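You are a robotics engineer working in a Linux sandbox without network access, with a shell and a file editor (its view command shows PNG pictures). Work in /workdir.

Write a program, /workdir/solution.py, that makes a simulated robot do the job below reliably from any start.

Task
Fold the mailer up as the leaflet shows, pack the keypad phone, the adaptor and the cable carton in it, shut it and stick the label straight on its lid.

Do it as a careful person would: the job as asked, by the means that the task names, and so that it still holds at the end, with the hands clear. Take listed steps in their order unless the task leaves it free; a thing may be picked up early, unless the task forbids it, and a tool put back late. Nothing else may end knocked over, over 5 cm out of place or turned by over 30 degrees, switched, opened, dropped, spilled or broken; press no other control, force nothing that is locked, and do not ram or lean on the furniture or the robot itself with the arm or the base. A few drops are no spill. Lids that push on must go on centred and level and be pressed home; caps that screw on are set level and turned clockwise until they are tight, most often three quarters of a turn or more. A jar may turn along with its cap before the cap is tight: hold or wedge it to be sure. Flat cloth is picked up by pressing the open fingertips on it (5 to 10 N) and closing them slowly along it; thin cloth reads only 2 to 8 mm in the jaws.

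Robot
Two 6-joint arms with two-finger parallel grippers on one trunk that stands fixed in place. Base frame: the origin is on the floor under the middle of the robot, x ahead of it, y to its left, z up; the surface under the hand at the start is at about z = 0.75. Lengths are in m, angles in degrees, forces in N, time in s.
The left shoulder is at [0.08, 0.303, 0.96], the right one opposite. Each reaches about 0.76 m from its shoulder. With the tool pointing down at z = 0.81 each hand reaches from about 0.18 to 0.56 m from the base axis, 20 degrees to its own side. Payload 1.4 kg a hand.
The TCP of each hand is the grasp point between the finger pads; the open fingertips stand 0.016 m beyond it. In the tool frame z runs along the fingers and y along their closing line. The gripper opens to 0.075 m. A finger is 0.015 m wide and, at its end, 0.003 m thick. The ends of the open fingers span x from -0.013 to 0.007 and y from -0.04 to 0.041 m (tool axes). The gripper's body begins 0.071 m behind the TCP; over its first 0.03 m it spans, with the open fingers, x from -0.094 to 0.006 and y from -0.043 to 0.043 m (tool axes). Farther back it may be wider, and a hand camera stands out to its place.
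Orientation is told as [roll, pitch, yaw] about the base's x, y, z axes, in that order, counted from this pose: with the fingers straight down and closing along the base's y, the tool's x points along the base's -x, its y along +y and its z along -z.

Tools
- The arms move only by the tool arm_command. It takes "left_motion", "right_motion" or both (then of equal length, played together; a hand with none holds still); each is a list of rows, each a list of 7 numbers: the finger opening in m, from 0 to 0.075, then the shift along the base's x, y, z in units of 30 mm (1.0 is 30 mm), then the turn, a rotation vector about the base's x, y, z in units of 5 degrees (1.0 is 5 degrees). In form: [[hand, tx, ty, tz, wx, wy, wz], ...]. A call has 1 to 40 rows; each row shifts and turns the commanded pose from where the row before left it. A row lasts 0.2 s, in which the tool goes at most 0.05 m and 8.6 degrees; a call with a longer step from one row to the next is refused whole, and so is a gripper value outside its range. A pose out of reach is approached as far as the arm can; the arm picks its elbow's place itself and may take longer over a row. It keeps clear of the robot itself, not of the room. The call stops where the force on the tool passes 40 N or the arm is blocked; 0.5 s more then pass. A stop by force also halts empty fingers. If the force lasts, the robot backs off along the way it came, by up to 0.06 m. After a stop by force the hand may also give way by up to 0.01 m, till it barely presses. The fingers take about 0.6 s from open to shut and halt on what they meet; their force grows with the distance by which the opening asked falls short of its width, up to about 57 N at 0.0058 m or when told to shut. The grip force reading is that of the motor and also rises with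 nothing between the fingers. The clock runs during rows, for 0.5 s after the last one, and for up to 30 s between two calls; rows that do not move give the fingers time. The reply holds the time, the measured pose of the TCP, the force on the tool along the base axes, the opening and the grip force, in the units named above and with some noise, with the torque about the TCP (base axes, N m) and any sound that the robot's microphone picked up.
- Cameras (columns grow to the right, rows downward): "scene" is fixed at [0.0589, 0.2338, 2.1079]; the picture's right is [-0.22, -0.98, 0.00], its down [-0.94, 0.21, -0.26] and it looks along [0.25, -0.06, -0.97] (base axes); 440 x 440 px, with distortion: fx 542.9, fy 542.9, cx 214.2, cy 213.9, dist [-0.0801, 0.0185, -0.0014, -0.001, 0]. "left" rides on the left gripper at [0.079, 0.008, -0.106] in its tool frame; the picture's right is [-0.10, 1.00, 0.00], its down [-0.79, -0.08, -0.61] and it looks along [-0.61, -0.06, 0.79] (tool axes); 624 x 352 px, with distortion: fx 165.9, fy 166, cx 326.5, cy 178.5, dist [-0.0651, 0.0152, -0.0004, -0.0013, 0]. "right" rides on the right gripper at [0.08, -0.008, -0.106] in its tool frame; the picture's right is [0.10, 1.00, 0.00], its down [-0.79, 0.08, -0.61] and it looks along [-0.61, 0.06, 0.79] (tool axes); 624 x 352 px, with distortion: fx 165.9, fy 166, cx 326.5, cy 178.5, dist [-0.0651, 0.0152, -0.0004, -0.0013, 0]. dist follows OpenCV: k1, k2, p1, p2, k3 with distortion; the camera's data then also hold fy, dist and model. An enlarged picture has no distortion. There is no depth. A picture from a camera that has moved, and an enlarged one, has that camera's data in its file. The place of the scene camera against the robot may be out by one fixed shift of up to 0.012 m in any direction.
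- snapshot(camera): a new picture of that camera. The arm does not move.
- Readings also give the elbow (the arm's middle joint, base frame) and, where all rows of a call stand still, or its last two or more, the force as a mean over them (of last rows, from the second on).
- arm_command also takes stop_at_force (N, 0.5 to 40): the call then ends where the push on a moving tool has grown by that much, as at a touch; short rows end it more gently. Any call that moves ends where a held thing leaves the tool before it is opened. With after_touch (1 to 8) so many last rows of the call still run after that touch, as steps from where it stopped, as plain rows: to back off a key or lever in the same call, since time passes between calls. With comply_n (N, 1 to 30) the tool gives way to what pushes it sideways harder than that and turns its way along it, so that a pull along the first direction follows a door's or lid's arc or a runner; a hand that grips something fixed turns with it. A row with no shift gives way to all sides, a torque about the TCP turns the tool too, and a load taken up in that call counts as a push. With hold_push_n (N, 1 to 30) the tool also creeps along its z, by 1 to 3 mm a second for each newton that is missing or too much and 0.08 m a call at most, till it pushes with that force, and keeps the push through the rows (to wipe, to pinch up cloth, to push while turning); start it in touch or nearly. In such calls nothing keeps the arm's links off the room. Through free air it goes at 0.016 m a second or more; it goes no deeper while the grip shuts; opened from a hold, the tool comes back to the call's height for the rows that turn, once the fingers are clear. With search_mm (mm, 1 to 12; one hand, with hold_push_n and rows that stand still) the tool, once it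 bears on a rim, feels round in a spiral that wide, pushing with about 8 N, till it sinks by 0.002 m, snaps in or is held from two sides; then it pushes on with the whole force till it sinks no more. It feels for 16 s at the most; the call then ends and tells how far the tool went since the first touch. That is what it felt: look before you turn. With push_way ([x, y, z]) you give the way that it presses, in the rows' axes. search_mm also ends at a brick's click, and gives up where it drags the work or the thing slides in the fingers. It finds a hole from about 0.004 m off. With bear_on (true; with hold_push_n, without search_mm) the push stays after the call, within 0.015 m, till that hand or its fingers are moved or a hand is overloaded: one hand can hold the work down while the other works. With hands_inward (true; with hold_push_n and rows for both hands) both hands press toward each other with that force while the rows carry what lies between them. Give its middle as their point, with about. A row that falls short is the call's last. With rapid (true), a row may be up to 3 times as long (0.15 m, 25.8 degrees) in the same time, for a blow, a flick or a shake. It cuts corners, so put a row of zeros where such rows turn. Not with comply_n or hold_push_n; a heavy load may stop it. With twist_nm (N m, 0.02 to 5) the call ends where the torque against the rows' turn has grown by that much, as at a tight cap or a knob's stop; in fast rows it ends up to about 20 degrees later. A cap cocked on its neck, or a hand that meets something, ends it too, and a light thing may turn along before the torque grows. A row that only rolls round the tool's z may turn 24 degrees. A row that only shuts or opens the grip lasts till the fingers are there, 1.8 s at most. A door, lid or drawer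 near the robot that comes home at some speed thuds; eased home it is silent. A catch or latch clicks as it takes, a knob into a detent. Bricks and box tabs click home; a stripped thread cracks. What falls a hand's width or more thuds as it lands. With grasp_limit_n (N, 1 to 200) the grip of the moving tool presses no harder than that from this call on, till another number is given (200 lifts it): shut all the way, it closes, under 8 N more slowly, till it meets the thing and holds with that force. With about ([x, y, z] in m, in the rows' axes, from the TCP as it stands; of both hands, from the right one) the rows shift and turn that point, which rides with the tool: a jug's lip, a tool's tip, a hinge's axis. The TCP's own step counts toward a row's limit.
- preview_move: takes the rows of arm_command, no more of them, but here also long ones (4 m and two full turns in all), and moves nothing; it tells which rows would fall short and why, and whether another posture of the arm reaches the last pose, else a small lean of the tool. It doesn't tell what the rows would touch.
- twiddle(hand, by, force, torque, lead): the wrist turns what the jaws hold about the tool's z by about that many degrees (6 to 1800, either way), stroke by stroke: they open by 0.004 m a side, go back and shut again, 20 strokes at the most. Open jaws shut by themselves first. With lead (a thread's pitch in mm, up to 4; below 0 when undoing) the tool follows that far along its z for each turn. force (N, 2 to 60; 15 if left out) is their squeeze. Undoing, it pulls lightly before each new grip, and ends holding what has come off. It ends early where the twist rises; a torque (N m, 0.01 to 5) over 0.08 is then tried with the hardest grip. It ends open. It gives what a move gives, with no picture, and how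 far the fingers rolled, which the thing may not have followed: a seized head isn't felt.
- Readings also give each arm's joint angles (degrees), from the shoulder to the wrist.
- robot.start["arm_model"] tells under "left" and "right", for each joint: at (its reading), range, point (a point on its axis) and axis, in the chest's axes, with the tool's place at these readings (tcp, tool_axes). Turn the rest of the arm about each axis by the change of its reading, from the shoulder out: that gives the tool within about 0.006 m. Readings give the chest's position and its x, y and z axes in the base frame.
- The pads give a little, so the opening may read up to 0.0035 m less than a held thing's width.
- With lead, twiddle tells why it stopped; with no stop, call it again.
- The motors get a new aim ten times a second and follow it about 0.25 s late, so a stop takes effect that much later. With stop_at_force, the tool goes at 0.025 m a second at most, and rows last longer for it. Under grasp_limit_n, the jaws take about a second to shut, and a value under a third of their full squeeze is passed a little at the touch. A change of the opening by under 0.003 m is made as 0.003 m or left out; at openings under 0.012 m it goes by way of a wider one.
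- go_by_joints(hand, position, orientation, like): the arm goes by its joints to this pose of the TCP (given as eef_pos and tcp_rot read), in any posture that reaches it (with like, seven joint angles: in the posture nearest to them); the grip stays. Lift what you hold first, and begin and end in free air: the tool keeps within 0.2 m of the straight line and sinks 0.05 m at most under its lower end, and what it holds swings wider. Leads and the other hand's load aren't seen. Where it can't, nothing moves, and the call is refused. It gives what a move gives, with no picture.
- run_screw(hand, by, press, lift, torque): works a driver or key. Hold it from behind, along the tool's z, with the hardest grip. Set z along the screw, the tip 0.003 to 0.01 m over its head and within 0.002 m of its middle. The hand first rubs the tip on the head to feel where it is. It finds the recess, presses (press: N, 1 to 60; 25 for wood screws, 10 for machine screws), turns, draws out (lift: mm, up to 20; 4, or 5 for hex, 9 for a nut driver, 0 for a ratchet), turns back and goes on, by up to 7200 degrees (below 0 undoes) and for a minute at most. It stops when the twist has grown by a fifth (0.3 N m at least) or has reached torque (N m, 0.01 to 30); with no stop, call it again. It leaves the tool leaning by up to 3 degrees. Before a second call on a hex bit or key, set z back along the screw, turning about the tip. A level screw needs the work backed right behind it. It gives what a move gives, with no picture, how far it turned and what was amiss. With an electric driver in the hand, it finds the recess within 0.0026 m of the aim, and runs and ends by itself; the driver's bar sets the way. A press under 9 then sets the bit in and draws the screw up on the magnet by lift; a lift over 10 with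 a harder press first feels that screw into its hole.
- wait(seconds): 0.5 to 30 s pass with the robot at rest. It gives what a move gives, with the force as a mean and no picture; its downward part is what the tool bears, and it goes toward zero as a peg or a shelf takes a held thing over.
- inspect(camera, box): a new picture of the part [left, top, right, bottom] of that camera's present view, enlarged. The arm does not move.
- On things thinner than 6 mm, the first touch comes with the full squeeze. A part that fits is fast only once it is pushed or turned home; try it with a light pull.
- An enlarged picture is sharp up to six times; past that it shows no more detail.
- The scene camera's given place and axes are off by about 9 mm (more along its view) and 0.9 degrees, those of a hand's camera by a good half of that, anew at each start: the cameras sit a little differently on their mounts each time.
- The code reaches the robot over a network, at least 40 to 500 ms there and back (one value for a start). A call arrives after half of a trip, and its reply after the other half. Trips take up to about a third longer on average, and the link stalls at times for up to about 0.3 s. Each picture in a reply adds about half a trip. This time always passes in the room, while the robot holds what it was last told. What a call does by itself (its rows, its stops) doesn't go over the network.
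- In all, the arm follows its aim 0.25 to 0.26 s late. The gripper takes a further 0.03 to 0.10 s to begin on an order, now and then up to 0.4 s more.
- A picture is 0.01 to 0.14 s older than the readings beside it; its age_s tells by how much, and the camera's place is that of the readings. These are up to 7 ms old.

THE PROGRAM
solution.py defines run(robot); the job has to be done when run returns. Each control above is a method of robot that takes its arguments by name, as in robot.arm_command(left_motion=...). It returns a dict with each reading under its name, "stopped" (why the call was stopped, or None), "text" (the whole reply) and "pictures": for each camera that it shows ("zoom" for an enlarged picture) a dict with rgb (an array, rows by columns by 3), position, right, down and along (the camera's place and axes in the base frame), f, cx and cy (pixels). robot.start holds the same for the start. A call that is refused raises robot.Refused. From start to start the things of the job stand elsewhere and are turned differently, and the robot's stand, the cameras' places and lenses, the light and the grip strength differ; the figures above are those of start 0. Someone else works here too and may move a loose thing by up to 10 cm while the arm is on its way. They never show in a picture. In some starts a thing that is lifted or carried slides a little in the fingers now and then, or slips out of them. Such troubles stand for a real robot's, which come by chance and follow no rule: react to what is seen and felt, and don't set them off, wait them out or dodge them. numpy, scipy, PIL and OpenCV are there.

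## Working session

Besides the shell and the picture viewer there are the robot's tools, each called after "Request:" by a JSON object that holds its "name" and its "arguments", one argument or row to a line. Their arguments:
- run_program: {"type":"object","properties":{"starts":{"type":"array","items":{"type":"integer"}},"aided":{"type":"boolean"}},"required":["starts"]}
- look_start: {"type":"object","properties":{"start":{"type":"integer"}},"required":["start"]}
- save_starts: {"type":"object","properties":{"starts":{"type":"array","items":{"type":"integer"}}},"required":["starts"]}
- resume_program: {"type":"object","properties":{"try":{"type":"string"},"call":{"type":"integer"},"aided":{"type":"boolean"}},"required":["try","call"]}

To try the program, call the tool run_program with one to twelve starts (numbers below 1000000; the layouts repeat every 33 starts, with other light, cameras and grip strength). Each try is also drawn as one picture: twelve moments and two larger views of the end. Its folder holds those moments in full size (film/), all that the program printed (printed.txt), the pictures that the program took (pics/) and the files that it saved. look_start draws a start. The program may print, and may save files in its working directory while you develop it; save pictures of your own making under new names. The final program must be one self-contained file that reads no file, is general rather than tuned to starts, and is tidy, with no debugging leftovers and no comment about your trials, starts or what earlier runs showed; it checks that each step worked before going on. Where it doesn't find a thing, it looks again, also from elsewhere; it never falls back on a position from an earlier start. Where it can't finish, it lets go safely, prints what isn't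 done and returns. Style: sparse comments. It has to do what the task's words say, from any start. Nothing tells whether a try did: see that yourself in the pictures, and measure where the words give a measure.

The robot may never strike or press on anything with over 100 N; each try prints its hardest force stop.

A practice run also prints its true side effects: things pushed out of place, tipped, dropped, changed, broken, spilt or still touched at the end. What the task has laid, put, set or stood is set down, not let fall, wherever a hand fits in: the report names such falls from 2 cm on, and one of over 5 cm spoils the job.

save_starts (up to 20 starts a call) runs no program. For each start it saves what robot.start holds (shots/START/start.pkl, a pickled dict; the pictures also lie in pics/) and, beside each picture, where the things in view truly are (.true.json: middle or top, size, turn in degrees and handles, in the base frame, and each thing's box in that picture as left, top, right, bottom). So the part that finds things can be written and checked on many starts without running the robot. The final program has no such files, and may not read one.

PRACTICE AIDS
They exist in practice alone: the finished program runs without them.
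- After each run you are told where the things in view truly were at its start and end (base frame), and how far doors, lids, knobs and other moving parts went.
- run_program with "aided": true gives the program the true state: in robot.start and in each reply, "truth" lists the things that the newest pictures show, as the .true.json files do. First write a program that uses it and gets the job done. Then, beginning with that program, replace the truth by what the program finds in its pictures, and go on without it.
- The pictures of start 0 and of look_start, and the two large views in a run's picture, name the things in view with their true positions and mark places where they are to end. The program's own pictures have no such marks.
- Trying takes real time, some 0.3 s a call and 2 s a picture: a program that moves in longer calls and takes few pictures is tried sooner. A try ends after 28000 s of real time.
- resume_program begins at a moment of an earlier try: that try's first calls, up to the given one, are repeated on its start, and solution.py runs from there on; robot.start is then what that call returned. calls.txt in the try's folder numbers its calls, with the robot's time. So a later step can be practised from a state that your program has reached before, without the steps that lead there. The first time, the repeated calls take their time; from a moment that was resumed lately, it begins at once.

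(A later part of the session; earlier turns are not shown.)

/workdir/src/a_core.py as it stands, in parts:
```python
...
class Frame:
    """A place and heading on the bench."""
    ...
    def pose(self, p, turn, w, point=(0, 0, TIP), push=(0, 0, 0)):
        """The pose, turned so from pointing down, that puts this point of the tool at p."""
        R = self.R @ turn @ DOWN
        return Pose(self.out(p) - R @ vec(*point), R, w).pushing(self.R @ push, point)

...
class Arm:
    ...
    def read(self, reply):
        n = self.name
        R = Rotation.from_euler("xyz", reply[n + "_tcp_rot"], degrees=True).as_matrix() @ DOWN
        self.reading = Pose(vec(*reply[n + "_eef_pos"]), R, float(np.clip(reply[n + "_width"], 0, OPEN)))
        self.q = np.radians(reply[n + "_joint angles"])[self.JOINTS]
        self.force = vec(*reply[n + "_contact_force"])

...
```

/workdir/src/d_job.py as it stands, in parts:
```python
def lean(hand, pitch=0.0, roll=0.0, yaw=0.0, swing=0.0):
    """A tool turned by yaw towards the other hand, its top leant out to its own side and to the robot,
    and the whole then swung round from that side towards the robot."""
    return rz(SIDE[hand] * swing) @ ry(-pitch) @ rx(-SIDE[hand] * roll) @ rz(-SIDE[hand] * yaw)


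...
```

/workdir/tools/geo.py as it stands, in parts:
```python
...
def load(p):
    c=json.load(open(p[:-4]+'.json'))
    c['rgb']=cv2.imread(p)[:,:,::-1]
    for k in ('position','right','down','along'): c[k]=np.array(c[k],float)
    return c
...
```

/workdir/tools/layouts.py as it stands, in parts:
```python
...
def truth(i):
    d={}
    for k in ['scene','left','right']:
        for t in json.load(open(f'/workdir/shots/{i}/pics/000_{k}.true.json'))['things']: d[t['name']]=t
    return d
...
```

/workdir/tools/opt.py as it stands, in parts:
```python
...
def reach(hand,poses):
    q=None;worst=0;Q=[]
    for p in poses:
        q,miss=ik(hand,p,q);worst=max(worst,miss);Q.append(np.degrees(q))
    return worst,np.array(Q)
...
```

```bash
cd /workdir; cat src/e_fold.py src/f_shut.py; cat dev.py; cat exp.py
```

```text
UP = vec(0, 0, 1)
FRONT_CREASE, BACK_CREASE = vec(-0.054, 0, 0.0015), vec(0.054, 0, 0.0015)


class Folder(Job):
    def finger(self, p, turn, w=0.0, side=(1, 0, 0), push=(0, 0, 0)):
        """The pose that puts the end of the pad on that side at p."""
        y = np.sign((turn @ DOWN)[:, 1] @ vec(*side)) * w / 2
        return self.pose(p, turn, w, (0, y, TIP), push)

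    def hold(self, hand, u, v, turn, force=20, over=0.07):
        on, arm = self.touch((u, v, Mailer.CARD), turn), self.arm[hand]
        self.rig.move(0.04, 7.5, **{hand: on.shifted(over * UP)})
        self.rig.move(0.015, **{hand: [on.shifted(0.006 * UP), on, on.pushing(-0.6 * force * UP)]})
        self.rig.move(0.015, **{hand: on.shifted(-arm.lag * UP).pushing(-force * UP)})

    def let_go(self, hand, way=0.09 * UP):
        aim = self.arm[hand].aim
        free = Pose(aim.p, aim.R, aim.w)
        self.rig.relax(hand)
        self.rig.move(0.025, **{hand: [free, free.shifted(0.1 * way), free.shifted(way)]})

    def squeeze(self, hand):
        return self.rig.reply[hand + "_grasp_force"]

    def pry_front(self, u=-0.043):
        """With one finger on the floor and one at the edge, cracks the front crease."""
        def span(angle=0, w=OPEN, far=0, near=0, z=0):
            gap = min(OPEN, w + 0.003)
            pose = self.finger((u, 0.075, Mailer.CARD + z), lean("left", 2.5 - angle, 0, 90), gap, push=-far * UP)
            return pose.pushing(-near * UP, (0, -gap / 2, TIP)).opened(w)

        move, notch = self.rig.move, 0.0032
        move(0.04, 7.5, left=span(z=0.04))
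        self.rig.follow("left", [span(z=0.008)], 0.015, 0)
        move(0.01, left=[span(far=3, near=2), span(far=15, near=4)])
        for w in OPEN - notch * np.arange(1, 4):
            move(1, rest=1, left=span(0, w, 15, 4))
            if self.squeeze("left") > 7.5 and w < 0.07:
                break
        lifts = np.interp(range(0, 36, 4), (0, 8, 16, 32), (0, 3, 4, 2))
        move(1, 5, left=[span(4 * k, w - notch * (1 + k // 5), 19, -lift) for k, lift in enumerate(lifts)])
        held = self.squeeze("left") > 5
        move(1, left=span(32, w - 2 * notch, 2))
        self.rig.relax("left")
        move(1, rest=1, left=span(32, OPEN, z=0.002))
        move(0.02, left=[span(30, z=0.02), span(15, z=0.07)])
        return held

    def on_front(self, hand, angle, w=0.0, reach=0.036, floor=0, v=0.055, roll=18):
        """Fingers astride the front wall, which stands at this angle on a floor raised about the back crease."""
        flat = self.pose(FRONT_CREASE + (-reach, SIDE[hand] * v, 0), lean(hand, 90, roll, 90), w)
        return self.frame.swung(self.frame.swung(flat, FRONT_CREASE, ry(angle)), BACK_CREASE, ry(floor))

    def under_front(self, u, z):
        return self.finger((u, -0.055, z), lean("right", 34, 18, 90), 0.028, (-1, 0, 0))

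    def crack_back(self):
        move, follow = self.rig.move, self.rig.follow
        move(0.04, 7.5, right=self.under_front(-0.128, 0.05))
        self.hold("left", 0.088, 0.07, lean("left", -3, 42, 90))
        follow("right", [self.under_front(-0.128, 0.012)], most=0)
        move(0.005, right=[self.under_front(-0.126, 0.0065), self.under_front(-0.105, 0.0065)])
        follow("right", [self.on_front("right", 45, 0.028, reach) for reach in (0.048, 0.036)], 0.006, 2)
        move(0.008, rest=3, right=self.on_front("right", 45))
        self.rig.relax("right")
        follow("right", [self.on_front("right", 45 - 0.55 * f, floor=f) for f in (12, 25, 40, 55, 70)], within=0.004)
        self.rig.relax("right")
        move(0.012, right=[self.on_front("right", 45 - 0.55 * f, floor=f) for f in (55, 40, 25)])
        self.let_go("left", vec(0, 0.06, 0.09))
        move(0.01, right=[self.on_front("right", 45, floor=12)] + [self.on_front("right", a) for a in (45, 65, 85, 108)])
        move(0.01, right=[self.on_front("right", a) for a in (85, 68, 52)])

    def on_lid(self, angle, w=0.03, v=0.072, behind=0.0015, reach=0.122):
        """Fingers astride the left wing, or shut, with the end of the lower one behind the lid."""
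        along, back = vec(cos(angle), 0, sin(angle)), vec(sin(angle), 0, -cos(angle))
        roll = np.interp(angle, (25, 50, 100, 150), (60, 72, 72, 45))
        axis = lean("left", 0, roll, 0, np.interp(angle, (40, 80), (10 + 150 * max(0, self.frame.o[1]), 6)))[:, 2]
        y = unit(cross(axis, ry(max(0, angle - 90)) @ along if w else ry(min(0, angle - 75)) @ back))
        turn = np.column_stack([cross(y, axis), y, axis])
        p = BACK_CREASE + (0, v, 0) + reach * along + behind * back
        return self.finger(p, turn, w, back) if w else self.pose(p, turn, 0, (0.006, 0, TIP))

    def raise_back(self):
        move, follow = self.rig.move, self.rig.follow
        outside = self.on_lid(21, 0.05, 0.148, 0.012)
        move(0.04, 7.5, left=outside.shifted(0.07 * UP))
        move(0.012, left=[outside, self.on_lid(21, 0.05, 0.115, 0.024), self.on_lid(28, 0.045, 0.09, 0.025)])
        move(0.008, rest=1, right=self.on_front("right", 52, 0.03))
        away = self.on_front("right", 52, 0.03, 0.09)
        move(0.03, right=[away, away.shifted(0.06 * UP)])
        self.hold("right", -0.03, -0.06, lean("right", 24, 33, 90), 14, 0.11)
        move(0.012, left=self.on_lid(32, 0.045, 0.075, 0.015))
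        follow("left", [self.on_lid(a, 0.045) for a in (46, 62, 78, 95, 112)], 0.015, within=0.008)
        self.rig.relax("left")
        move(0.02, left=[self.on_lid(a, 0.045) for a in (95, 78, 62, 48)] + [self.on_lid(46, 0.045, 0.15, 0.008)])
        move(0.04, 7.5, left=self.on_lid(44, 0, 0.155, 0.008))
        self.let_go("right", 0.11 * UP)
        self.hold("right", 0, -0.175, lean("right", 5, 20, 0), 19, 0.11)
        move(0.015, left=[self.on_lid(44, 0, 0.1, 0.022), self.on_lid(60, 0, 0.072, 0.012)])
        sweep = ((78, 0.072, 0.122, 0), (96, 0.06, 0.122, 0), (114, 0.045, 0.122, 1), (130, 0.03, 0.115, 2), (142, 0.03, 0.098, 4),
                 (150, 0.03, 0.088, 7), (153, 0.03, 0.084, 13))
        follow("left", [self.on_lid(a, 0, v, reach=r).pushing(-f * UP) for a, v, r, f in sweep], 0.015, 4, 0.03)
        self.rig.relax("left")
        move(0.02, left=[self.on_lid(a, 0, v, reach=r) for a, v, r in ((148, 0.03, 0.085), (135, 0.04, 0.09), (120, 0.05, 0.1), (100, 0.06, 0.11), (80, 0.07, 0.12))])
        self.let_go("left", self.frame.R @ vec(0, 0.09, 0.02))
        self.let_go("right", 0.12 * UP)
        self.mailer.folds |= {"front": 50, "back": 82}

    def grip(self, hand, angle, w=0.0, reach=0.034):
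        return self.on_front(hand, angle, w, reach, v=0.04, roll=32)

    def take_front(self, hand):
        """Pinches the front wall and stands it up, pressing the mailer on the bench."""
        angle, move = self.mailer.folds["front"], self.rig.move
        above = self.grip(hand, angle, 0.034, 0.085)
        move(0.04, 7.5, **{hand: above.shifted(0.05 * UP)})
        self.rig.follow(hand, [above], 0.02, 0)
        move(0.01, **{hand: self.grip(hand, angle, 0.034)})
        move(0.008, rest=3, **{hand: self.grip(hand, angle)})
        self.stand_front(hand, 84)

    def stand_front(self, hand, angle, force=12):
        self.rig.move(0.01, **{hand: self.grip(hand, angle).pushing(-force * UP)})
        self.mailer.folds["front"] = angle

    def on_panel(self, name, folds, flat, turn):
        """The shut fingers at a point given on the flat blank, carried along with this panel by these folds."""
        R, t = Mailer(self.frame, self.mailer.folds | folds).placements()[name]
        return self.pose(self.frame.into(R @ vec(*flat) + t), turn, 0)

    def fold_ear(self, hand, wall, loose=False):
        name, s = f"{hand} {wall} ear", 1 if wall == "back" else -1

        def at(fold, out=0.041, behind=0.004):
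            turn = lean(hand, np.interp(fold, (45, 110), (46, 33)), 22, 90) if wall == "back" else lean(hand, 12, 25, -55)
            give = np.interp(fold, (95, 170), (0, 20 * loose))
            return self.on_panel(name, {name: fold, wall: self.mailer.folds[wall] - give}, (s * 0.088, SIDE[hand] * (0.0922 + out), -behind), turn)

        first = at(-5, 0.07, 0.018)
        self.rig.move(0.04, 7.5, **{hand: first.shifted(self.frame.R @ vec(-0.02, SIDE[hand] * 0.03, 0.09))})
        self.rig.move(0.015, **{hand: [first, at(-5, 0.043, 0.017)]})
        self.rig.follow(hand, [at(a) for a in (25, 50, 75, 100, 125, 150, 172)], within=0.005)
        self.rig.relax(hand)
        self.rig.move(0.015, **{hand: [at(a) for a in (145, 120, 95, 70)] + [at(65, 0.07, 0.01)]})
        self.rig.move(0.04, **{hand: self.arm[hand].aim.shifted(self.frame.R @ vec(-0.01, SIDE[hand] * 0.02, 0.08))})
        self.mailer.folds[name] = 86

    def stand_back(self, hand="left"):
        move, rest = self.rig.move, self.mailer.folds["back"] - 6
        outside = self.on_lid(rest, 0, 0.16, 0.01)
        move(0.04, 7.5, left=outside.shifted(0.04 * UP))
        move(0.02, left=[outside, self.on_lid(rest, 0, 0.09, 0.02)] + [self.on_lid(a, 0, 0.072) for a in (rest + 12, 85, 96)])
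        move(0.02, left=[self.on_lid(78, 0, 0.072, 0.01), self.on_lid(76, 0, 0.165, 0.01)])
        self.mailer.folds["back"] = 82

    def on_side(self, hand, outer, over=0, w=0.0, roll=0, reach=0.04, behind=0.004):
        """The leading fingertip on the inner wall, which is rolled so far over the outer wall."""
        folds = {f"{hand} outer": outer, f"{hand} top": over / 2, f"{hand} inner": over / 2}
        R, t = Mailer(self.frame, folds).placements()[f"{hand} inner"]
        p = self.frame.into(R @ vec(0, SIDE[hand] * (0.1656 + reach), -behind) + t)
        return self.finger(p, lean(hand, 32, roll), w, (0, -SIDE[hand], 0))

    def raise_side(self, hand):
        move, holder, s = self.rig.move, OTHER[hand], SIDE[hand]
        aim = self.arm[holder].aim
        level = Pose(aim.p, aim.R, aim.w)
        tipped = self.frame.swung(level, (0, -s * 0.11, 0), rx(s * 10))
        outside = self.on_side(hand, 14, roll=45, reach=0.085)
        move(0.04, 7.5, **{hand: outside.shifted(0.07 * UP)})
        move(0.01, **{holder: [level, tipped]})
        move(0.015, **{hand: [outside, self.on_side(hand, 16, roll=48, reach=0.048), self.on_side(hand, 26, roll=55, reach=0.044)]})
        move(0.01, **{holder: [level, level.pushing(-12 * UP)]})
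        self.rig.follow(hand, [self.on_side(hand, a, roll=r) for a, r in ((42, 55), (58, 50), (74, 40), (90, 25))], within=0.005)

    def on_wall(self, hand, w=0.0, z=0.015, v=0.0923, push=(0, 0, 0)):
        return self.pose((0.004, SIDE[hand] * v, z), lean(hand, 32), w, push=vec(*push) * (1, SIDE[hand], 1))

    def roll_side(self, hand):
        move = self.rig.move
        path = [self.on_side(hand, 92, a, w, roll) for a, w, roll in
                ((22, 0, 15), (45, 0.02, 8), (68, 0.045, 4), (90, 0.058, 0), (112, 0.058, 0), (135, 0.058, 0))]
        self.rig.follow(hand, path, most=8, within=0.005)
        move(0.008, **{hand: [self.on_wall(hand, 0.058, 0.03, 0.088, (0, 2, -1)), self.on_wall(hand, 0.056, 0.018, push=(0, 2, -1))]})
        self.rig.relax(hand)
        move(1, rest=3, **{hand: self.on_wall(hand, z=0.018, push=-3 * UP)})
        move(1, rest=4, options={"grasp_limit_n": 8}, **{hand: self.on_wall(hand, z=0.018, push=-6 * UP)})
        move(0.005, rest=4, **{hand: self.on_wall(hand, z=0.014, push=-17 * UP)})
        move(0.005, rest=2, options={"grasp_limit_n": 200}, **{hand: self.on_wall(hand, z=0.012, push=-12 * UP)})
        self.mailer.folds |= {f"{hand} outer": 90, f"{hand} top": 81, f"{hand} inner": 99, f"{hand} front ear": 90, f"{hand} back ear": 90}

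    def carry(self, hand, frame):
        """Moves the mailer, held by this hand, to another place."""
        aim, old = self.arm[hand].aim, self.frame
        here = Pose(aim.p, aim.R, aim.w)
        there = Pose(frame.out(old.into(aim.p)), frame.R @ old.R.T @ aim.R, aim.w)
        self.rig.move(0.015, **{hand: [here, here.shifted(0.008 * UP), there.shifted(0.008 * UP)]})
        self.rig.follow(hand, [there.shifted(0.006 * UP)], most=1)
        self.rig.relax(hand)
        self.rig.move(0.015, **{hand: [there, there.pushing(-12 * UP)]})
        self.mailer.frame = frame

    def on_ears(self, hand, u=0.006, z=0.012, w=0.0, push=(0, 0, 0)):
        return self.pose((u, SIDE[hand] * 0.0922, z), lean(hand, 32), w, push=push)

    def clamp_ears(self, hand):
        """Takes both ears of one side in one light pinch, slides it down till the walls stand, and grips."""
        move = self.rig.move
        move(0.04, 7.5, **{hand: self.on_ears(hand, -0.02, 0.1, 0.036)})
        self.rig.follow(hand, [self.on_ears(hand, 0.0, 0.072, 0.036)], 0.02, 0)
        move(0.012, **{hand: self.on_ears(hand, 0.014, 0.022, 0.036)})
        move(1, rest=6, options={"grasp_limit_n": 6}, **{hand: self.on_ears(hand, 0.014, 0.022)})
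        for k in np.arange(1, 9):
            move(0.003, **{hand: self.on_ears(hand, 0.014 - 0.001 * k, 0.022 - 0.0013 * k, push=(-1, 0, -2))})
            if SPY.parts["mailer back wall"]["now"] > 85:
                break
        move(0.003, rest=3, options={"grasp_limit_n": 200}, **{hand: self.arm[hand].aim})
        self.ears_at = 0.014 - 0.001 * k, 0.022 - 0.0013 * k
        move(0.003, **{hand: self.on_ears(hand, *self.ears_at, push=(0, 0, -12))})
        self.mailer.folds |= {"front": 86, "back": 86}

    def take_ears(self, hand):
        move = self.rig.move
        move(0.04, 7.5, **{hand: self.on_ears(hand, -0.02, 0.1, 0.036)})
        self.rig.follow(hand, [self.on_ears(hand, 0.0, 0.072, 0.036)], 0.02, 0)
        move(0.012, **{hand: self.on_ears(hand, w=0.036)})
        move(0.01, rest=3, **{hand: self.on_ears(hand)})
        move(0.01, **{hand: self.on_ears(hand, push=-12 * UP)})

    def release(self, hand, w=0.03):
        aim = self.arm[hand].aim
        self.rig.move(0.01, **{hand: Pose(aim.p, aim.R, aim.w)})
        self.rig.move(0.01, rest=1, **{hand: Pose(aim.p, aim.R, w)})
        self.let_go(hand, -0.09 * aim.R[:, 2] + 0.02 * UP)


class Shutter(Folder):
    def hold_front(self, hand):
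        def at(z, w):
            return self.on_front(hand, 90, w, z, v=0.045, roll=48)

        self.rig.move(0.04, 7.5, **{hand: at(0.13, 0.026)})
        self.rig.follow(hand, [at(0.076, 0.026)], 0.02, 0)
        self.rig.move(0.012, **{hand: at(0.044, 0.026)})
        self.rig.move(0.012, rest=3, **{hand: at(0.044, 0)})
        self.rig.move(0.012, **{hand: at(0.044, 0).pushing(-17 * UP)})

    def on_tuck(self, fold, twist=0, w=0.022, v=0.068):
        """Fingers astride the tuck from the right; they bear on it when twisted by some 25 degrees."""
        R, t = Mailer(self.frame, self.mailer.folds | {"tuck": fold}).placements()["tuck"]
        p = self.frame.into(R @ vec(0.2505, -v, Mailer.CARD / 2 + twist / 10000) + t)
        return self.pose(p, lean("right", 0, 70, fold - 90 + twist), w, (0, 0, 0.004))

    def fold_tuck(self):
        move = self.rig.move
        move(0.04, 7.5, right=self.on_tuck(0, 15, 0.05, 0.14).shifted(0.02 * UP))
        self.rig.follow("right", [self.on_tuck(0, 15, 0.05, 0.105)], 0.02, 0)
        move(0.015, right=[self.on_tuck(0, 15, 0.04), self.on_tuck(0, 25)])
        self.rig.follow("right", [self.on_tuck(a, 32) for a in (20, 42, 64, 85, 105, 122)], most=2, within=0.005)
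        self.rig.relax("right")
        move(0.015, right=[self.on_tuck(a, 15) for a in (100, 80)] + [self.on_tuck(64, 0, 0.03)])
        move(0.03, right=self.on_tuck(64, 0, 0.03, 0.15).shifted(0.02 * UP))
        self.mailer.folds["tuck"] = 64

    def on_wing(self, hand, fold, out=0.038, behind=0.004, push=0.0, give=0.0):
        turn = lean(hand, 0, np.interp(fold, (60, 170), (55, 63)), 15, np.interp(fold, (20, 70, 140, 170), (22, 10, 45, 55)))
        pose = self.on_panel(f"{hand} wing", {f"{hand} wing": fold}, (0.168, SIDE[hand] * (0.0845 + out), -behind), turn)
        return pose.shifted(-give * self.frame.R[:, 0]).pushing(self.frame.R @ vec(-cos(fold), -SIDE[hand] * sin(fold), 0) * push)

    def fold_wing(self, hand):
        move = self.rig.move
        move(0.04, 7.5, **{hand: self.on_wing(hand, 0, 0.085, 0.02).shifted(0.03 * UP)})
        move(0.02, **{hand: self.on_wing(hand, 0, 0.04, 0.03)})
        sweep = ((15, 3, 0.014), (38, 3, 0.019), (65, 2, 0.015), (95, 1.5, 0.006), (125, 1.5, 0), (152, 1.5, 0), (175, 2, 0), (186, 3, 0))
        self.rig.follow(hand, [self.on_wing(hand, a, push=f, give=g) for a, f, g in sweep], most=4, within=0.012, gate=0.012)
        self.rig.relax(hand)
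        move(0.015, **{hand: [self.on_wing(hand, a) for a in (150, 125, 100, 75)] + [self.on_wing(hand, 70, behind=0.05)]})
        self.mailer.folds[f"{hand} wing"] = 92

    def on_corner(self, slope, tuck, w=0.043, reach=0.037, push=0.0):
        """The front fingertip on the tuck, the other towards the lid, which slopes up so much from its crease."""
        R, t = self.mailer.placements()["back"]
        hinge = self.frame.into(R @ vec(0.117, 0.01, Mailer.CARD / 2) + t)
        down_lid, flap = ry(slope)[:, 0], ry(slope + 180 - tuck)
        p = hinge - 0.1045 * down_lid + flap @ vec(reach, 0, -0.0015)
        return self.finger(p, lean("left", max(12, 55 - slope), 0, 90), w, (-1, 0, 0), push * down_lid)

    def shut_lid(self):
        move, rest = self.rig.move, self.mailer.folds["tuck"]
        slope = 180 - self.mailer.folds["back"] - self.mailer.folds["lid"]
        first = self.on_corner(slope, rest)
        move(0.04, 7.5, left=first.shifted(0.045 * UP))
        self.rig.follow("left", [first.shifted(0.008 * UP)], 0.02, 0)
        way = ((86, 72, 1), (78, 88, 2), (68, 102, 3), (57, 112, 3), (46, 116, 3), (36, 116, 2), (27, 116, 2), (20, 114, 2))
        self.rig.follow("left", [self.on_corner(a, b, push=f) for a, b, f in way], most=3, within=0.004)

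    def on_top(self, slope, pitch, w, push):
        """The rear fingertip on the lid."""
        R, t = self.mailer.placements()["back"]
        hinge = self.frame.into(R @ vec(0.117, 0.01, Mailer.CARD / 2) + t)
        p = hinge + ry(slope) @ vec(-0.068, 0, 0.0015)
        return self.finger(p, lean("left", pitch, 0, 90), w, (1, 0, 0), -push * ry(slope)[:, 2])

    def press_lid(self):
        way = ((19, 22, 0.047, 5), (15, 8, 0.056, 5), (8, 2, 0.056, 6), (0, 2, 0.056, 8))
        self.rig.relax("left")
        for pose in way:
            self.rig.move(0.006, left=self.on_top(*pose))
        self.rig.move(0.01, rest=2, left=self.on_top(-1, 2, 0.056, 16))
        self.let_go("left")


# ---------------- development only ----------------
import base64, pickle, zlib, traceback
np.set_printoptions(precision=3, suppress=True, linewidth=200)


Top = Job
while Top.__subclasses__(): Top = Top.__subclasses__()[0]


def freeze(o):
    if isinstance(o, Job): return ('@', 'Job', freeze(vars(o)))
    if isinstance(o, Spy): return ('@spy',)
    if isinstance(o, dict): return {k: freeze(v) for k, v in o.items() if k not in ('pictures', 'truth', 'text')}
    if isinstance(o, list): return [freeze(v) for v in o]
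    if type(o).__name__ in ('Rig', 'Arm', 'Pose', 'Frame', 'Eyes', 'View', 'Mailer', 'Job', 'Thing'):
        d = {k: v for k, v in vars(o).items() if not (type(o).__name__ == 'Eyes' and k == 'rig') and k not in ('log', 'hue')}
        if 'rgb' in d: d['rgb'] = None
        return ('@', type(o).__name__, freeze(d))
    return o


def thaw(o, spy):
    if isinstance(o, tuple) and len(o) and isinstance(o[0], str) and o[0] == '@spy': return spy
    if isinstance(o, tuple) and len(o) and isinstance(o[0], str) and o[0] == '@':
        x = object.__new__(Top if o[1] == "Job" else globals()[o[1]]); vars(x).update(thaw(o[2], spy))
        if o[1] == 'Pose' and 'push' in vars(x): x.load = np.r_[x.push, cross(TIP * x.R[:, 2], x.push)]
        return x
    if isinstance(o, dict): return {k: thaw(v, spy) for k, v in o.items()}
    if isinstance(o, list): return [thaw(v, spy) for v in o]
    return o


class Spy:
    def __init__(s, robot):
        s.r = robot; s.start = robot.start; s.Refused = robot.Refused; s.n = 0; s.parts = {}; s.seen = []; s.note(robot.start)
        s.job = None; s.fmax = 0

    def note(s, r):
        for t in r.get('truth') or []: s.parts[t['name']] = t
        if r.get('truth'): s.seen = [t['name'] for t in r['truth']]

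    def __getattr__(s, name):
        f = getattr(s.r, name)

        def call(**k):
            r = f(**k); s.n += 1; s.note(r)
            if r['stopped']: print('  [%d] STOP' % s.n, r['stopped'][:70])
            for l in r['text'].split('\n'):
                if name == 'arm_command' and l.strip() and not l.startswith(('clock', 'left_', 'right_', 'chest', 'left joints', 'right joints', 'stops so far', 'stopped in')): print('  [%d] >>' % s.n, l[:220])
            return r
        return call


SPY = None
ONLY = []


def ckpt(name):
    pickle.dump((SPY.n, freeze(SPY.job), SPY.parts), open('ck_%s.pkl' % name, 'wb')); print('== ckpt', name, 'call', SPY.n)


def say(tag='', *hands):
    s, j = SPY, SPY.job
    f = j.mailer.frame; out = '%d %s' % (s.n, tag)
    for h in hands:
        a = j.rig.arm[h]
        out += ' %s%s F%s w%.0f' % (h[0].upper(), np.round(f.into(a.actual.point()) * 1000).astype(int), np.round(a.force @ f.R).astype(int), a.reading.w * 1000) + (' g%.0f' % j.rig.reply[h + '_grasp_force'] if j.rig.reply[h + '_grasp_force'] > 2 and a.reading.w > .001 else '')
    if 'mailer' in s.parts:
        m = s.parts['mailer']
        out += ' m%s %.0f' % (np.round(f.into(m['centre']) * 1000).astype(int), wrap(m['yaw'] + 90 - f.yaw)) + (' t%.0f' % m['tilt'] if m['tilt'] else '')
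        out += ' ' + ' '.join('%s=%.0f' % (''.join(x[0] for x in n.split()[1:]) + ('g' if 'wing' in n else ''), s.parts[n]['now']) for n in sorted(s.seen) if 'now' in s.parts[n] and abs(s.parts[n]['now']) > 1.4 and (not ONLY or any(o in n for o in ONLY)))
    print(out.replace('[ ', '[').replace('[ ', '[').replace('   ', ' ').replace('  ', ' '))


def zoom(c=(0, 0, 0.03), r=0.17):
    return SPY.job.eyes.overview(SPY.job.mailer.frame.out(c), r)


def begin(robot):
    global SPY
    SPY = Spy(robot)
    if STATE:
        SPY.n, frozen, parts = pickle.loads(zlib.decompress(base64.b64decode(STATE)))
        SPY.parts = parts | SPY.parts
        SPY.job = thaw(frozen, SPY); SPY.job.eyes.rig = SPY.job.rig; SPY.job.arm = SPY.job.rig.arm
    else:
        SPY.job = Top(SPY)
    return SPY.job


def cheat(gauge=(0.010, -0.002)):
    m = SPY.parts['mailer']; j = SPY.job
    j.mailer = Mailer(Frame(m['centre'][0] - gauge[0], m['centre'][1] - gauge[1], wrap(m['yaw'] + 90)), j.mailer.folds)


import sys
QUIET = [False]
_move = Rig.move


def _logged(self, *a, **k):
    ok = _move(self, *a, **k)
    f = sys._getframe(1)
    while f.f_code.co_name in ('nudge', '<lambda>', 'go'): f = f.f_back
    if not QUIET[0] and f.f_code.co_name not in ('park', 'calibrate'):
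        say('%s+%d' % (f.f_code.co_name[:9], f.f_lineno - f.f_code.co_firstlineno), *[h for h in HANDS if h in k])
    return ok


Rig.move = _logged


_track = Job.track


def _tracked(self, *a, **k):
    r = _track(self, *a, **k); f = self.frame
    print('   track', np.round(f.o[:2] * 1000), '%.1f' % f.yaw, {n: round(self.mailer.folds[n]) for n in a}, np.round(r, 2)); say('seen')
    return r


Job.track = _tracked
def run(robot):
    j=begin(robot); ONLY[:]=['lid','tuck','back wall']
    j.rig.follow('left',[j.on_corner(27,116,push=2),j.on_corner(20,114,push=2)],most=3,within=.004)
    j.press_lid(); j.rig.robot.wait(seconds=3); say('up'); j.park('left'); zoom(); say('end'); ckpt('shut')
    j.eyes.overview(vec(.544,-.313,.82),.1)
```

```bash
cd /workdir; ls runs/068_start22 runs/068_start22/pics | head -40; tail -25 runs/068_start22/printed.txt; cat tools/opt.py; cat tools/env.py; cat tools/chk.py; cat tools/layouts.py
```

```text
runs/068_start22:
calls.txt
ck_shut.pkl
film
film.png
pics
printed.txt
solution.py

runs/068_start22/pics:
423_zoom.json
423_zoom.png
424_zoom.json
424_zoom.png
349 follow+5 L[-12 9 92] F[-2 1 0] w41 g2 m[17 -9 1] 0 bw=91 llwg=94 l=56 rlwg=92 tf=121
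350 follow+5 L[-17 7 81] F[2 -2 2] w42 g3 m[19 -9 2] 0 bw=91 llwg=94 l=65 rlwg=92 tf=118
351 follow+5 L[-20 8 78] F[2 -1 2] w42 g4 m[18 -8 1] 0 bw=91 llwg=94 l=67 rlwg=92 tf=116
352 follow+5 L[-23 9 77] F[2 0 2] w42 g4 m[16 -7 2] 0 bw=91 llwg=94 l=69 rlwg=92 tf=114
353 press_lid+4 L[-39 12 72] F[1 1 4] w48 m[6 -5 1] -1 bw=91 llwg=94 l=75 rlwg=92 tf=101
354 press_lid+4 L[-53 17 67] F[-1 2 2] w56 m[0 0 1] -1 bw=91 llwg=94 l=86 rlwg=92 tf=94
355 press_lid+4 L[-53 17 63] F[-3 2 3] w56 m[-1 0 1] -1 bw=91 llwg=94 l=91 rlwg=92 tf=88
356 press_lid+4 L[-51 16 62] F[0 -2 14] w56 m[-1 0 1] -1 bw=91 llwg=94 l=91 rlwg=92 tf=88
357 press_lid+5 L[-52 17 60] F[-1 -1 22] w56 m[0 0 1] -1 bw=91 llwg=94 l=91 rlwg=92 tf=88
358 let_go+4 L[-45 14 150] F[0 0 -3] w56 m[1 0 1] -1 bw=91 llwg=94 l=92 rlwg=92 tf=88
359 up m[1 0 1] -1 bw=91 llwg=94 l=92 rlwg=92 tf=88
361 end m[1 0 1] -1 
== ckpt shut call 361
exec(open('/workdir/tools/chk.py').read())
from scipy.spatial import ConvexHull
import functools, itertools
HULL={n:ConvexHull(Mailer.outline(n)[:,:2]).equations for n in Mailer.PANELS}
@functools.lru_cache(None)
def hp(w):
    P,t=hand_points(w); return P,t=='tip',np.isin(t,('tip','fin'))
def short(name): return ''.join(x[0] for x in name.split()[:-1])+name.split()[-1]
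def capsule(a,b,r):
    ax=unit(b-a); e=unit(cross(ax,vec(.3,.5,.81))); f=cross(ax,e); n=int(np.linalg.norm(b-a)/.012)+2
    return [a+(b-a)*s+k*r*(cos(t)*e+sin(t)*f) for s in np.linspace(0,1,n) for t in range(0,360,30) for k in ((1,.5) if s in (0,1) else (1,))]
def arm_points(hand,q):
    _,_,J,pts=ARMS[hand].forward(q); ax=J[3:].T
    return np.array(capsule(pts[4]-.005*ax[4],pts[4]+.058*ax[4],.036)+capsule(pts[3]-.042*ax[3],pts[3]+.042*ax[3],.035)+capsule(pts[3],pts[4],.03)+capsule(pts[2],pts[3],.04))
def whole(hand,pose,q=None):
    return np.r_[world(pose)[0],arm_points(hand,ik(hand,pose,q)[0])]
def apart2(l,r):
    from scipy.spatial import cKDTree
    return int(1000*cKDTree(whole('left',l)).query(whole('right',r))[0].min())
def gaps(pose,mailer,things=True,arm=None):
    """name -> (tip, finger, rest) clearance in mm; negative = passes through"""
    P,tip,fin=hp(round(pose.w,3)); P=P@pose.R.T+pose.p; out={}
    if arm is not None:
        A=arm_points(*arm); P=np.r_[P,A]; tip=np.r_[tip,np.zeros(len(A),bool)]; fin=np.r_[fin,np.zeros(len(A),bool)]
    def note(n,d): out[n]=(d[tip].min()*1e3,d[fin&~tip].min()*1e3,d[~fin].min()*1e3)
    note('bench',P[:,2]-BENCH)
    if things:
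        Q=mailer.frame.into(P); note('THINGS',np.where((Q[:,1]>np.where(abs(Q[:,0])<.06,.235,.15))|(Q[:,0]>.28),Q[:,2]-.024,1.)); note('FEEDER',np.maximum(Q[:,2]-.077,np.minimum(Q[:,1]+.25,np.maximum(Q[:,1]+.165,.088-Q[:,0]))))
    for name,(R,tt) in (mailer._pl if hasattr(mailer,'_pl') else mailer.__dict__.setdefault('_pl',mailer.placements())).items():
        Q=(P-tt)@R; e=(Q[:,:2]@HULL[name][:,:2].T+HULL[name][:,2]).max(1); z=Q[:,2]-.0015; dz=abs(z)-.0015
        d=np.where(e>0,np.hypot(e,np.maximum(dz,0)),dz)
        inside=(e<0)&(dz<.02)
        if inside.any() and z[inside].min()<0<z[inside].max() and d.min()<.003:
            side=1 if z[inside].max()>-z[inside].min() else -1
            d=np.where(inside&(z*side<0),-np.minimum(abs(z)+.0015,-e),d)
        note(short(name),d)
    return out
def reach(hand,poses):
    q=None;worst=0;Q=[]
    for p in poses:
        q,miss=ik(hand,p,q);worst=max(worst,miss);Q.append(np.degrees(q))
    return worst,np.array(Q)
def show(hand,poses,mailers,tags=None,limit=8):
    q=None
    for k,(p,m) in enumerate(zip(poses,mailers)):
        q,miss=ik(hand,p,q)
        print(tags[k] if tags is not None else k,np.round(np.degrees(q)).astype(int),'MISS %.0f'%(miss*1000) if miss>.001 else '','DECK %.0f'%(deck(p)*1000) if deck(p)<0.005 else '',
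              ' '.join('%s:%s'%(n,'/'.join('%.0f'%x if x<limit else '' for x in g)) for n,g in gaps(p,m,arm=(hand,q)).items() if min(g)<limit))

TRAY={'front':89,'back':88}
for h in HANDS: TRAY|={f'{h} outer':90,f'{h} top':84,f'{h} inner':96,f'{h} front ear':90,f'{h} back ear':90}
def tray(x=.41,y=.05,yaw=0,**k):
    j=job(x,y,yaw); j.mailer.folds|=TRAY|{a.replace('_',' '):b for a,b in k.items()}; return j
def MM(j,**k): return Mailer(j.frame,j.mailer.folds|{a.replace('_',' '):b for a,b in k.items()})
import sys,pickle,time,glob; sys.path.insert(0,'/workdir/tools')
exec(''.join(open(f).read() for f in sorted(glob.glob('/workdir/src/*.py'))))
np.set_printoptions(precision=3,suppress=True,linewidth=200)
START=pickle.load(open('/workdir/shots/22/start.pkl','rb'))
exec(open('/workdir/tools/env.py').read())
ARMS={h:Arm(h,START) for h in HANDS}
for a in ARMS.values(): a.errors=a.errors*0
def hand_points(w):
    P=[];tag=[]
    zs=np.array([.016,-.009,-.023,-.034,-.04,-.05,-.06]);xl=[-.005,-.028,-.042,-.055,-.062,-.085,-.085];th=[.003,.009,.013,.017,.02,.026,.028]
    for s in (1,-1):
        for z in np.arange(.016,-.061,-.004):
            x0=np.interp(-z,-zs,xl);t=np.interp(-z,-zs,th)
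            for x in np.linspace(x0,.006,max(3,int((.006-x0)/.005))):
                for y in (0,t): P.append((x,s*(w/2+y),z));tag.append('tip' if z>.009 else 'fin')
    for z in (-.06,-.072,-.083):
        for x in np.linspace(-.094,.006,11):
            for y in np.linspace(-.045,.045,10): P.append((x,y,z));tag.append('body')
    for z in np.arange(-.09,-.2,-.015):
        for a in range(0,360,30): P.append((-.044+.03*cos(a),.03*sin(a),z));tag.append('motor')
    for x in np.linspace(0,.1,8):
        for y in (-.02,0,.02):
            for z in (-.098,-.135): P.append((x,y,z));tag.append('cam')
    return np.array(P),np.array(tag)
def world(pose):
    P,t=hand_points(pose.w);return P@pose.R.T+pose.p,t
def clearance(pose,mailer,limit=.012):
    P,t=world(pose);out={}
    def note(name,d):
        for grp in ('tip','fin','rest'):
            m=(t==grp) if grp!='rest' else ~np.isin(t,('tip','fin'))
            i=np.flatnonzero(m)[d[m].argmin()]
            if d[i]<limit: out[name+':'+t[i]]=int(round(d[i]*1000))
    note('bench',P[:,2]-BENCH)
    if mailer is not None:
        Q=mailer.frame.into(P); outside=(Q[:,1]>np.where(abs(Q[:,0])<.06,.235,.15))|(Q[:,0]>.28)
        note('THINGS',np.where(outside,Q[:,2]-.024,1.))
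    if mailer is not None:
      for name,(R,tt) in mailer.placements().items():
        Q=(P-tt)@R;poly=(Mailer.outline(name)[:,:2]*1000).astype(np.float32);dz=abs(Q[:,2]-.0015)-.0015
        d=np.full(len(P),1.)
        for i in np.flatnonzero(dz<limit):
            e=max(0,-cv2.pointPolygonTest(poly,(float(Q[i,0]*1000),float(Q[i,1]*1000)),True))/1000
            d[i]=np.hypot(e,max(dz[i],0)) if e else dz[i]
        note(''.join(x[0] for x in name.split()[:-1])+name.split()[-1],d)
    return out
def ik(hand,pose,q=None):
    a=ARMS[hand];q=a.q if q is None else q
    for _ in range(4):
        q,miss=a.inverse(pose,q)
        if miss<.001:break
    return q,miss
def deck(pose):
    return min(pose.point(.096,0,-.12)[0]-.17,pose.point(-.02,0,-.06)[0]-.215)
def report(hand,poses,mailers=None,tags=None,limit=.008):
    q=None
    for k,p in enumerate(poses):
        q,miss=ik(hand,p,q);m=mailers[k] if isinstance(mailers,list) else mailers
        print(tags[k] if tags is not None else k,np.round(np.degrees(q)).astype(int),'MISS %.0f'%(miss*1000) if miss>.001 else '','DECK %.0f'%(deck(p)*1000) if deck(p)<0.005 else '',' '.join('%s=%d'%x for x in clearance(p,m,limit).items()))
def apart(a,b):
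    from scipy.spatial import cKDTree
    return int(1000*cKDTree(world(a)[0]).query(world(b)[0])[0].min())
class FakeRobot: start=START
def job(x=.41,y=0,yaw=0,**folds):
    Top=Job
    while Top.__subclasses__(): Top=Top.__subclasses__()[0]
    j=Top(FakeRobot());j.mailer=Mailer(Frame(x,y,yaw),{k.replace('_',' '):v for k,v in folds.items()});return j
import json,numpy as np
def truth(i):
    d={}
    for k in ['scene','left','right']:
        for t in json.load(open(f'/workdir/shots/{i}/pics/000_{k}.true.json'))['things']: d[t['name']]=t
    return d
if __name__=='__main__':
  for i in range(33):
    d=truth(i)
    f=lambda n,o=0:('%4d %4d %4d'%(d[n]['centre'][0]*1000,d[n]['centre'][1]*1000,(d[n].get('yaw',0)+o+180)%360-180)) if n in d else ' '*14
    print('%2d'%i,'M',f('mailer',90),'| L',f('label',90),'| P',f('keypad phone'),'| A',f('adaptor'),'| C',f('cable carton'),'|',f('green lead')[:9])
```

View /workdir/start0/pics/000_scene.png

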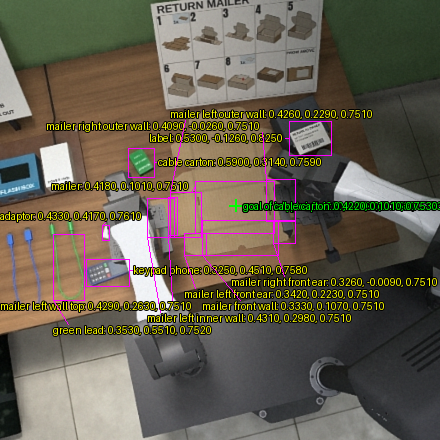

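View /workdir/runs/068_start22/pics/424_zoom.png

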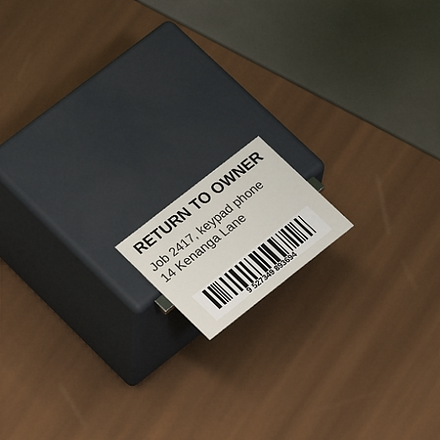

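```bash
cd /workdir; python3 tools/layouts.py; python3 - <<'P'
import json
for i in (22,0):
  for k in ['scene','right']:
    for t in json.load(open(f'/workdir/shots/{i}/pics/000_{k}.true.json'))['things']:
        if 'label' in t['name']: print(i,k,t)
P
```

```text
 0 M  418  101   -4 | L  530 -126    9 | P  325  451 -173 | A  433  417 -119 | C  590  314  108 |  353  551
 1 M  401  -30   -1 | L  472 -260   -7 | P  352  323   20 | A  521  245   39 | C  472  347  -30 |  353  451
 2 M  483  -68 -122 | L  469 -414   11 | P  381  135  111 | A  494  232  131 | C  721   96  -59 |          
 3 M  424  -12    0 | L  509 -290  -27 | P  419  319  101 | A  715  196 -148 | C  555  261  -12 |  403  401
 4 M  406 -109  106 | L  437 -281  -12 | P  240  252  155 | A  479  223   14 | C  356  300  -62 |  303  401
 5 M  326   66  -17 | L  403 -262   -4 | P  229  319   -3 | A  342  374    0 | C  524  248   -1 |          
 6 M  380   25   16 | L  520 -287   -7 | P  426  333  113 | A  656  244 -109 | C  539  268 -123 |          
 7 M  422  122    4 | L  393 -222    5 | P  379  410 -145 | A  545  344  160 | C  557  441  120 |          
 8 M  446   42  -21 | L  545 -300  -26 | P  412  260  -65 | A  633  246  156 | C  726  126 -166 |          
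 9 M  355    6  -17 | L  388 -309    7 | P  426  337 -146 | A  557  267 -132 | C  535  173  105 |          
10 M  433  -86  -29 | L  393 -408   -8 | P  331  172  -11 | A  514  205    3 | C  417  198   -5 |  403  351
11 M  465  104  -87 | L  390 -315    0 | P  408  281  -75 | A  623  292  116 | C  514  367   28 |          
12 M  413  -57   24 | L  416 -358   -8 | P  390  271   77 | A  556  208  147 | C  632  230   -3 |  403  401
13 M  361   28    4 | L  492 -286   21 | P  355  357  131 | A  561  262   79 | C  627  171  -80 |  353  451
14 M  368  135    5 | L  484 -156    7 | P  323  420  140 | A  550  330 -119 | C  453  349  -92 |  353  551
15 M  405  136  -25 | L  543 -134    5 | P  384  422   -8 | A  667  326   76 | C  484  441  -55 |          
16 M  442   10    4 | L  554 -224  -12 | P  434  315  -68 | A  695  184  -19 | C  554  240  -63 |  403  451
17 M  538   35 -180 | L  621 -251   -3 | P  413  391   21 | A  431  252  166 | C  592  378 -127 |  453  501
18 M  447  -67  -28 | L  453 -413   10 | P  410  228   28 | A  658   92 -123 | C  624  189   80 |  403  351
19 M  472 -176   80 | L  479 -389   -5 | P  287  127  -12 | A  593  194   18 | C  402  261   30 |  353  351
20 M  461   42   -8 | L  602 -214   20 | P  453  373  -63 | A  601  234  -79 | C  655  341  -84 |  453  501
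21 M  406  -85    5 | L  473 -350   -1 | P  426  214 -145 | A  548  128   93 | C  543  213  162 |  353  351
22 M  383   -5   -6 | L  544 -313  -16 | P  407  303  165 | A  557  204  -84 | C  680  129  166 |          
23 M  336  -52   -2 | L  433 -259  -12 | P  297  299  175 | A  487  351  -39 | C  589  182   52 |          
24 M  380   88  -11 | L  447 -204    4 | P  560  334   96 | A  666  331  162 | C  405  424  166 |          
25 M  360  -57    4 | L  451 -356    0 | P  534  164    2 | A  302  255  130 | C  413  299  108 |          
26 M  287   -6    3 | L  428 -308   18 | P  449  282  -29 | A  546  200  151 | C  654  294  137 |  303  451
27 M  356  -66   15 | L  368 -361    2 | P  287  312  -78 | A  402  307   34 | C  453  196  -79 |          
28 M  466   89  -10 | L  536 -263   32 | P  377  296  161 | A  508  393 -114 | C  630  278  123 |          
29 M  355   38   14 | L  448 -258   23 | P  309  375   64 | A  488  308   -2 | C  636  315  -92 |          
30 M  390    9  -12 | L  522 -275  -22 | P  403  298   41 | A  518  315  -96 | C  575  164  -20 |  403  401
31 M  327    4   -5 | L  410 -224    4 | P  343  395  -69 | A  455  396   20 | C  515  300  102 |          
32 M  434   85   11 | L  558 -219   39 | P  374  376  110 | A  508  472 -110 | C  573  357   13 |  403  551
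22 scene {'name': 'label', 'centre': [0.544, -0.313, 0.825], 'size': [0.09, 0.064, 0.0], 'yaw': -106.0, 'tilt': 0, 'foot_top_z': [0.825, 0.826], 'box': [228, 109, 270, 144]}
22 right {'name': 'label', 'centre': [0.544, -0.313, 0.825], 'size': [0.09, 0.064, 0.0], 'yaw': -106.0, 'tilt': 0, 'foot_top_z': [0.825, 0.826], 'box': [199, 189, 233, 213]}
0 scene {'name': 'label', 'centre': [0.53, -0.126, 0.825], 'size': [0.09, 0.064, 0.0], 'yaw': -81.0, 'tilt': 0, 'foot_top_z': [0.825, 0.826], 'box': [289, 121, 331, 155]}
0 right {'name': 'label', 'centre': [0.53, -0.126, 0.825], 'size': [0.09, 0.064, 0.0], 'yaw': -81.0, 'tilt': 0, 'foot_top_z': [0.825, 0.826], 'box': [268, 222, 296, 241]}
```

```bash
cd /workdir; cat > /tmp/l1.py <<'P'
exec(open('/workdir/tools/opt.py').read())
from layouts import truth
L=[truth(i).get('label') for i in range(33)]
L=[Frame(t['centre'][0]-.011,t['centre'][1]+.004,t['yaw']+90) for t in L]
for yaw in (90,-90):
  print('yaw',yaw)
  for pitch in (40,50,60,70,80):
    row=[]
    for roll in (-45,-30,-15,0,15,30,45):
        bad=0
        for f in L:
            ps=[f.pose((a,0,z),lean('right',pitch,roll,yaw),.02) for a,z in ((-.045,.085),(-.02,.073),(-.04,.13))]
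            bad+= reach('right',ps)[0]>.002 or min(map(deck,ps))<0
        b2=0
        for y in (0,.12):
            f=Frame(.41,y,0); ps=[f.pose((a,-.01,z),lean('right',pitch,roll,yaw),.02) for a,z in ((-.02,.13),(-.02,.07),(-.06,.085))]
            b2+= reach('right',ps)[0]>.002 or min(map(deck,ps))<0
        row.append('%2d/%d'%(bad,b2))
    print(pitch,*row)
P
python3 /tmp/l1.py
```

```text
yaw 90
40  3/2  0/1  0/1  4/0  6/0 11/0 16/0
50  2/2  0/1  2/1  5/0 11/0 14/0 16/0
60  3/2  1/1  6/1 11/0 14/0 17/0 21/0
70  6/2  9/1 13/0 16/0 22/0 23/0 27/1
80 14/2 15/2 24/0 28/0 31/0 32/1 31/2
yaw -90
40 19/2 16/2  5/2  1/2  0/2  0/2  2/1
50 20/2 20/2  9/2  5/2  2/2  0/1  2/1
60 23/2 21/2 13/2 10/2  6/2  1/1  2/0
70 29/2 24/2 20/2 17/2 13/1 11/1  7/1
80 32/2 28/2 29/2 30/2 26/1 20/2 18/2
```

```bash
cd /workdir; cat > /tmp/l2.py <<'P'
exec(open('/workdir/tools/opt.py').read())
from layouts import truth
L=[truth(i).get('label') for i in range(33)]
L=[Frame(t['centre'][0]-.011,t['centre'][1]+.004,t['yaw']+90) for t in L]
for pitch,roll,yaw in ((55,35,-90),(55,40,-90),(50,40,-90),(60,40,-90),(55,-25,90),(50,-15,90),(55,-15,90),(50,0,90)):
        bad=[]
        for i,f in enumerate(L):
            ps=[f.pose((a,0,z),lean('right',pitch,roll,yaw),.02) for a,z in ((-.045,.085),(-.02,.073),(-.04,.13))]
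            m,Q=reach('right',ps)
            if m>.002 or min(map(deck,ps))<0: bad.append((i,int(m*1e3),int(min(map(deck,ps))*1e3)))
        print(pitch,roll,yaw,bad)
        for y in (-.05,0,.06,.12,.15):
            f=Frame(.41,y,0); ps=[f.pose((a,-.01,z),lean('right',pitch,roll,yaw),.02) for a,z in ((-.02,.13),(-.02,.07),(-.06,.085))]
            m,Q=reach('right',ps); print('    ',y,int(m*1e3),int(min(map(deck,ps))*1e3),Q[1].round())
P
python3 /tmp/l2.py
```

```text
55 35 -90 []
     -0.05 0 43 [ 24.  34. 156. -71.  75. 104.]
     0 0 43 [ 33.  35. 150. -67.  84. 108.]
     0.06 0 43 [ 43.  37. 142. -61.  92. 113.]
     0.12 11 43 [ 50.  41. 131. -53.  98. 116.]
     0.15 16 43 [ 53.  43. 124. -49. 101. 116.]
55 40 -90 []
     -0.05 0 44 [ 20.  37. 154. -73.  68. 103.]
     0 0 44 [ 30.  38. 149. -71.  76. 107.]
     0.06 0 44 [ 40.  40. 141. -65.  85. 112.]
     0.12 5 44 [ 47.  43. 131. -58.  91. 115.]
     0.15 10 44 [ 50.  45. 125. -54.  94. 116.]
50 40 -90 []
     -0.05 0 52 [ 20.  33. 153. -63.  66. 104.]
     0 0 52 [ 30.  35. 148. -62.  74. 109.]
     0.06 3 52 [ 39.  37. 140. -58.  83. 114.]
     0.12 16 52 [ 47.  41. 130. -51.  89. 116.]
     0.15 21 52 [ 50.  43. 124. -47.  92. 116.]
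60 40 -90 [(27, 0, -1)]
     -0.05 11 36 [ 21.  41. 155. -82.  69. 101.]
     0 0 36 [ 31.  42. 150. -79.  78. 105.]
     0.06 0 36 [ 40.  43. 142. -72.  87. 109.]
     0.12 0 36 [ 48.  45. 132. -64.  94. 112.]
     0.15 0 36 [ 51.  47. 126. -60.  96. 113.]
55 -25 90 [(26, 3, 85), (27, 52, 8)]
     -0.05 0 45 [ 60.  48.  95.  36. 149. -18.]
     0 0 45 [ 63.  58.  75.  51. 149. -12.]
     0.06 9 45 [ 66.  76.  39.  74. 148.  -6.]
     0.12 190 45 [ 68.  96.  34.  86. 148.  -2.]
     0.15 250 45 [ 69. 101.  34.  86. 148.   0.]
50 -15 90 [(9, 20, 50), (27, 72, 24)]
     -0.05 0 60 [ 58.  38. 108.  18. 140. -32.]
     0 0 60 [ 62.  46.  93.  30. 141. -26.]
     0.06 0 60 [ 65.  58.  69.  46. 141. -21.]
     0.12 106 60 [ 68.  80.  34.  72. 142. -17.]
     0.15 195 60 [ 69.  91.  34.  86. 142. -15.]
55 -15 90 [(9, 53, 42), (10, 30, 32), (11, 9, 36), (26, 30, 93), (27, 111, 16)]
     -0.05 0 52 [ 59.  39. 111.  12. 144. -32.]
     0 0 52 [ 63.  46.  95.  25. 145. -26.]
     0.06 0 52 [ 66.  58.  72.  41. 146. -21.]
     0.12 64 52 [ 69.  79.  34.  66. 146. -16.]
     0.15 188 52 [ 70.  91.  34.  86. 146. -14.]
50 0 90 [(9, 62, 57), (10, 25, 50), (11, 43, 59), (27, 87, 38), (32, 4, 239)]
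     -0.05 0 75 [ 56.  27. 127.  -8. 130. -46.]
     0 0 75 [ 60.  34. 114.   1. 132. -42.]
     0.06 0 75 [ 64.  43.  97.  12. 134. -37.]
     0.12 0 75 [ 67.  54.  75.  26. 135. -33.]
     0.15 0 75 [ 69.  61.  61.  34. 135. -31.]
```

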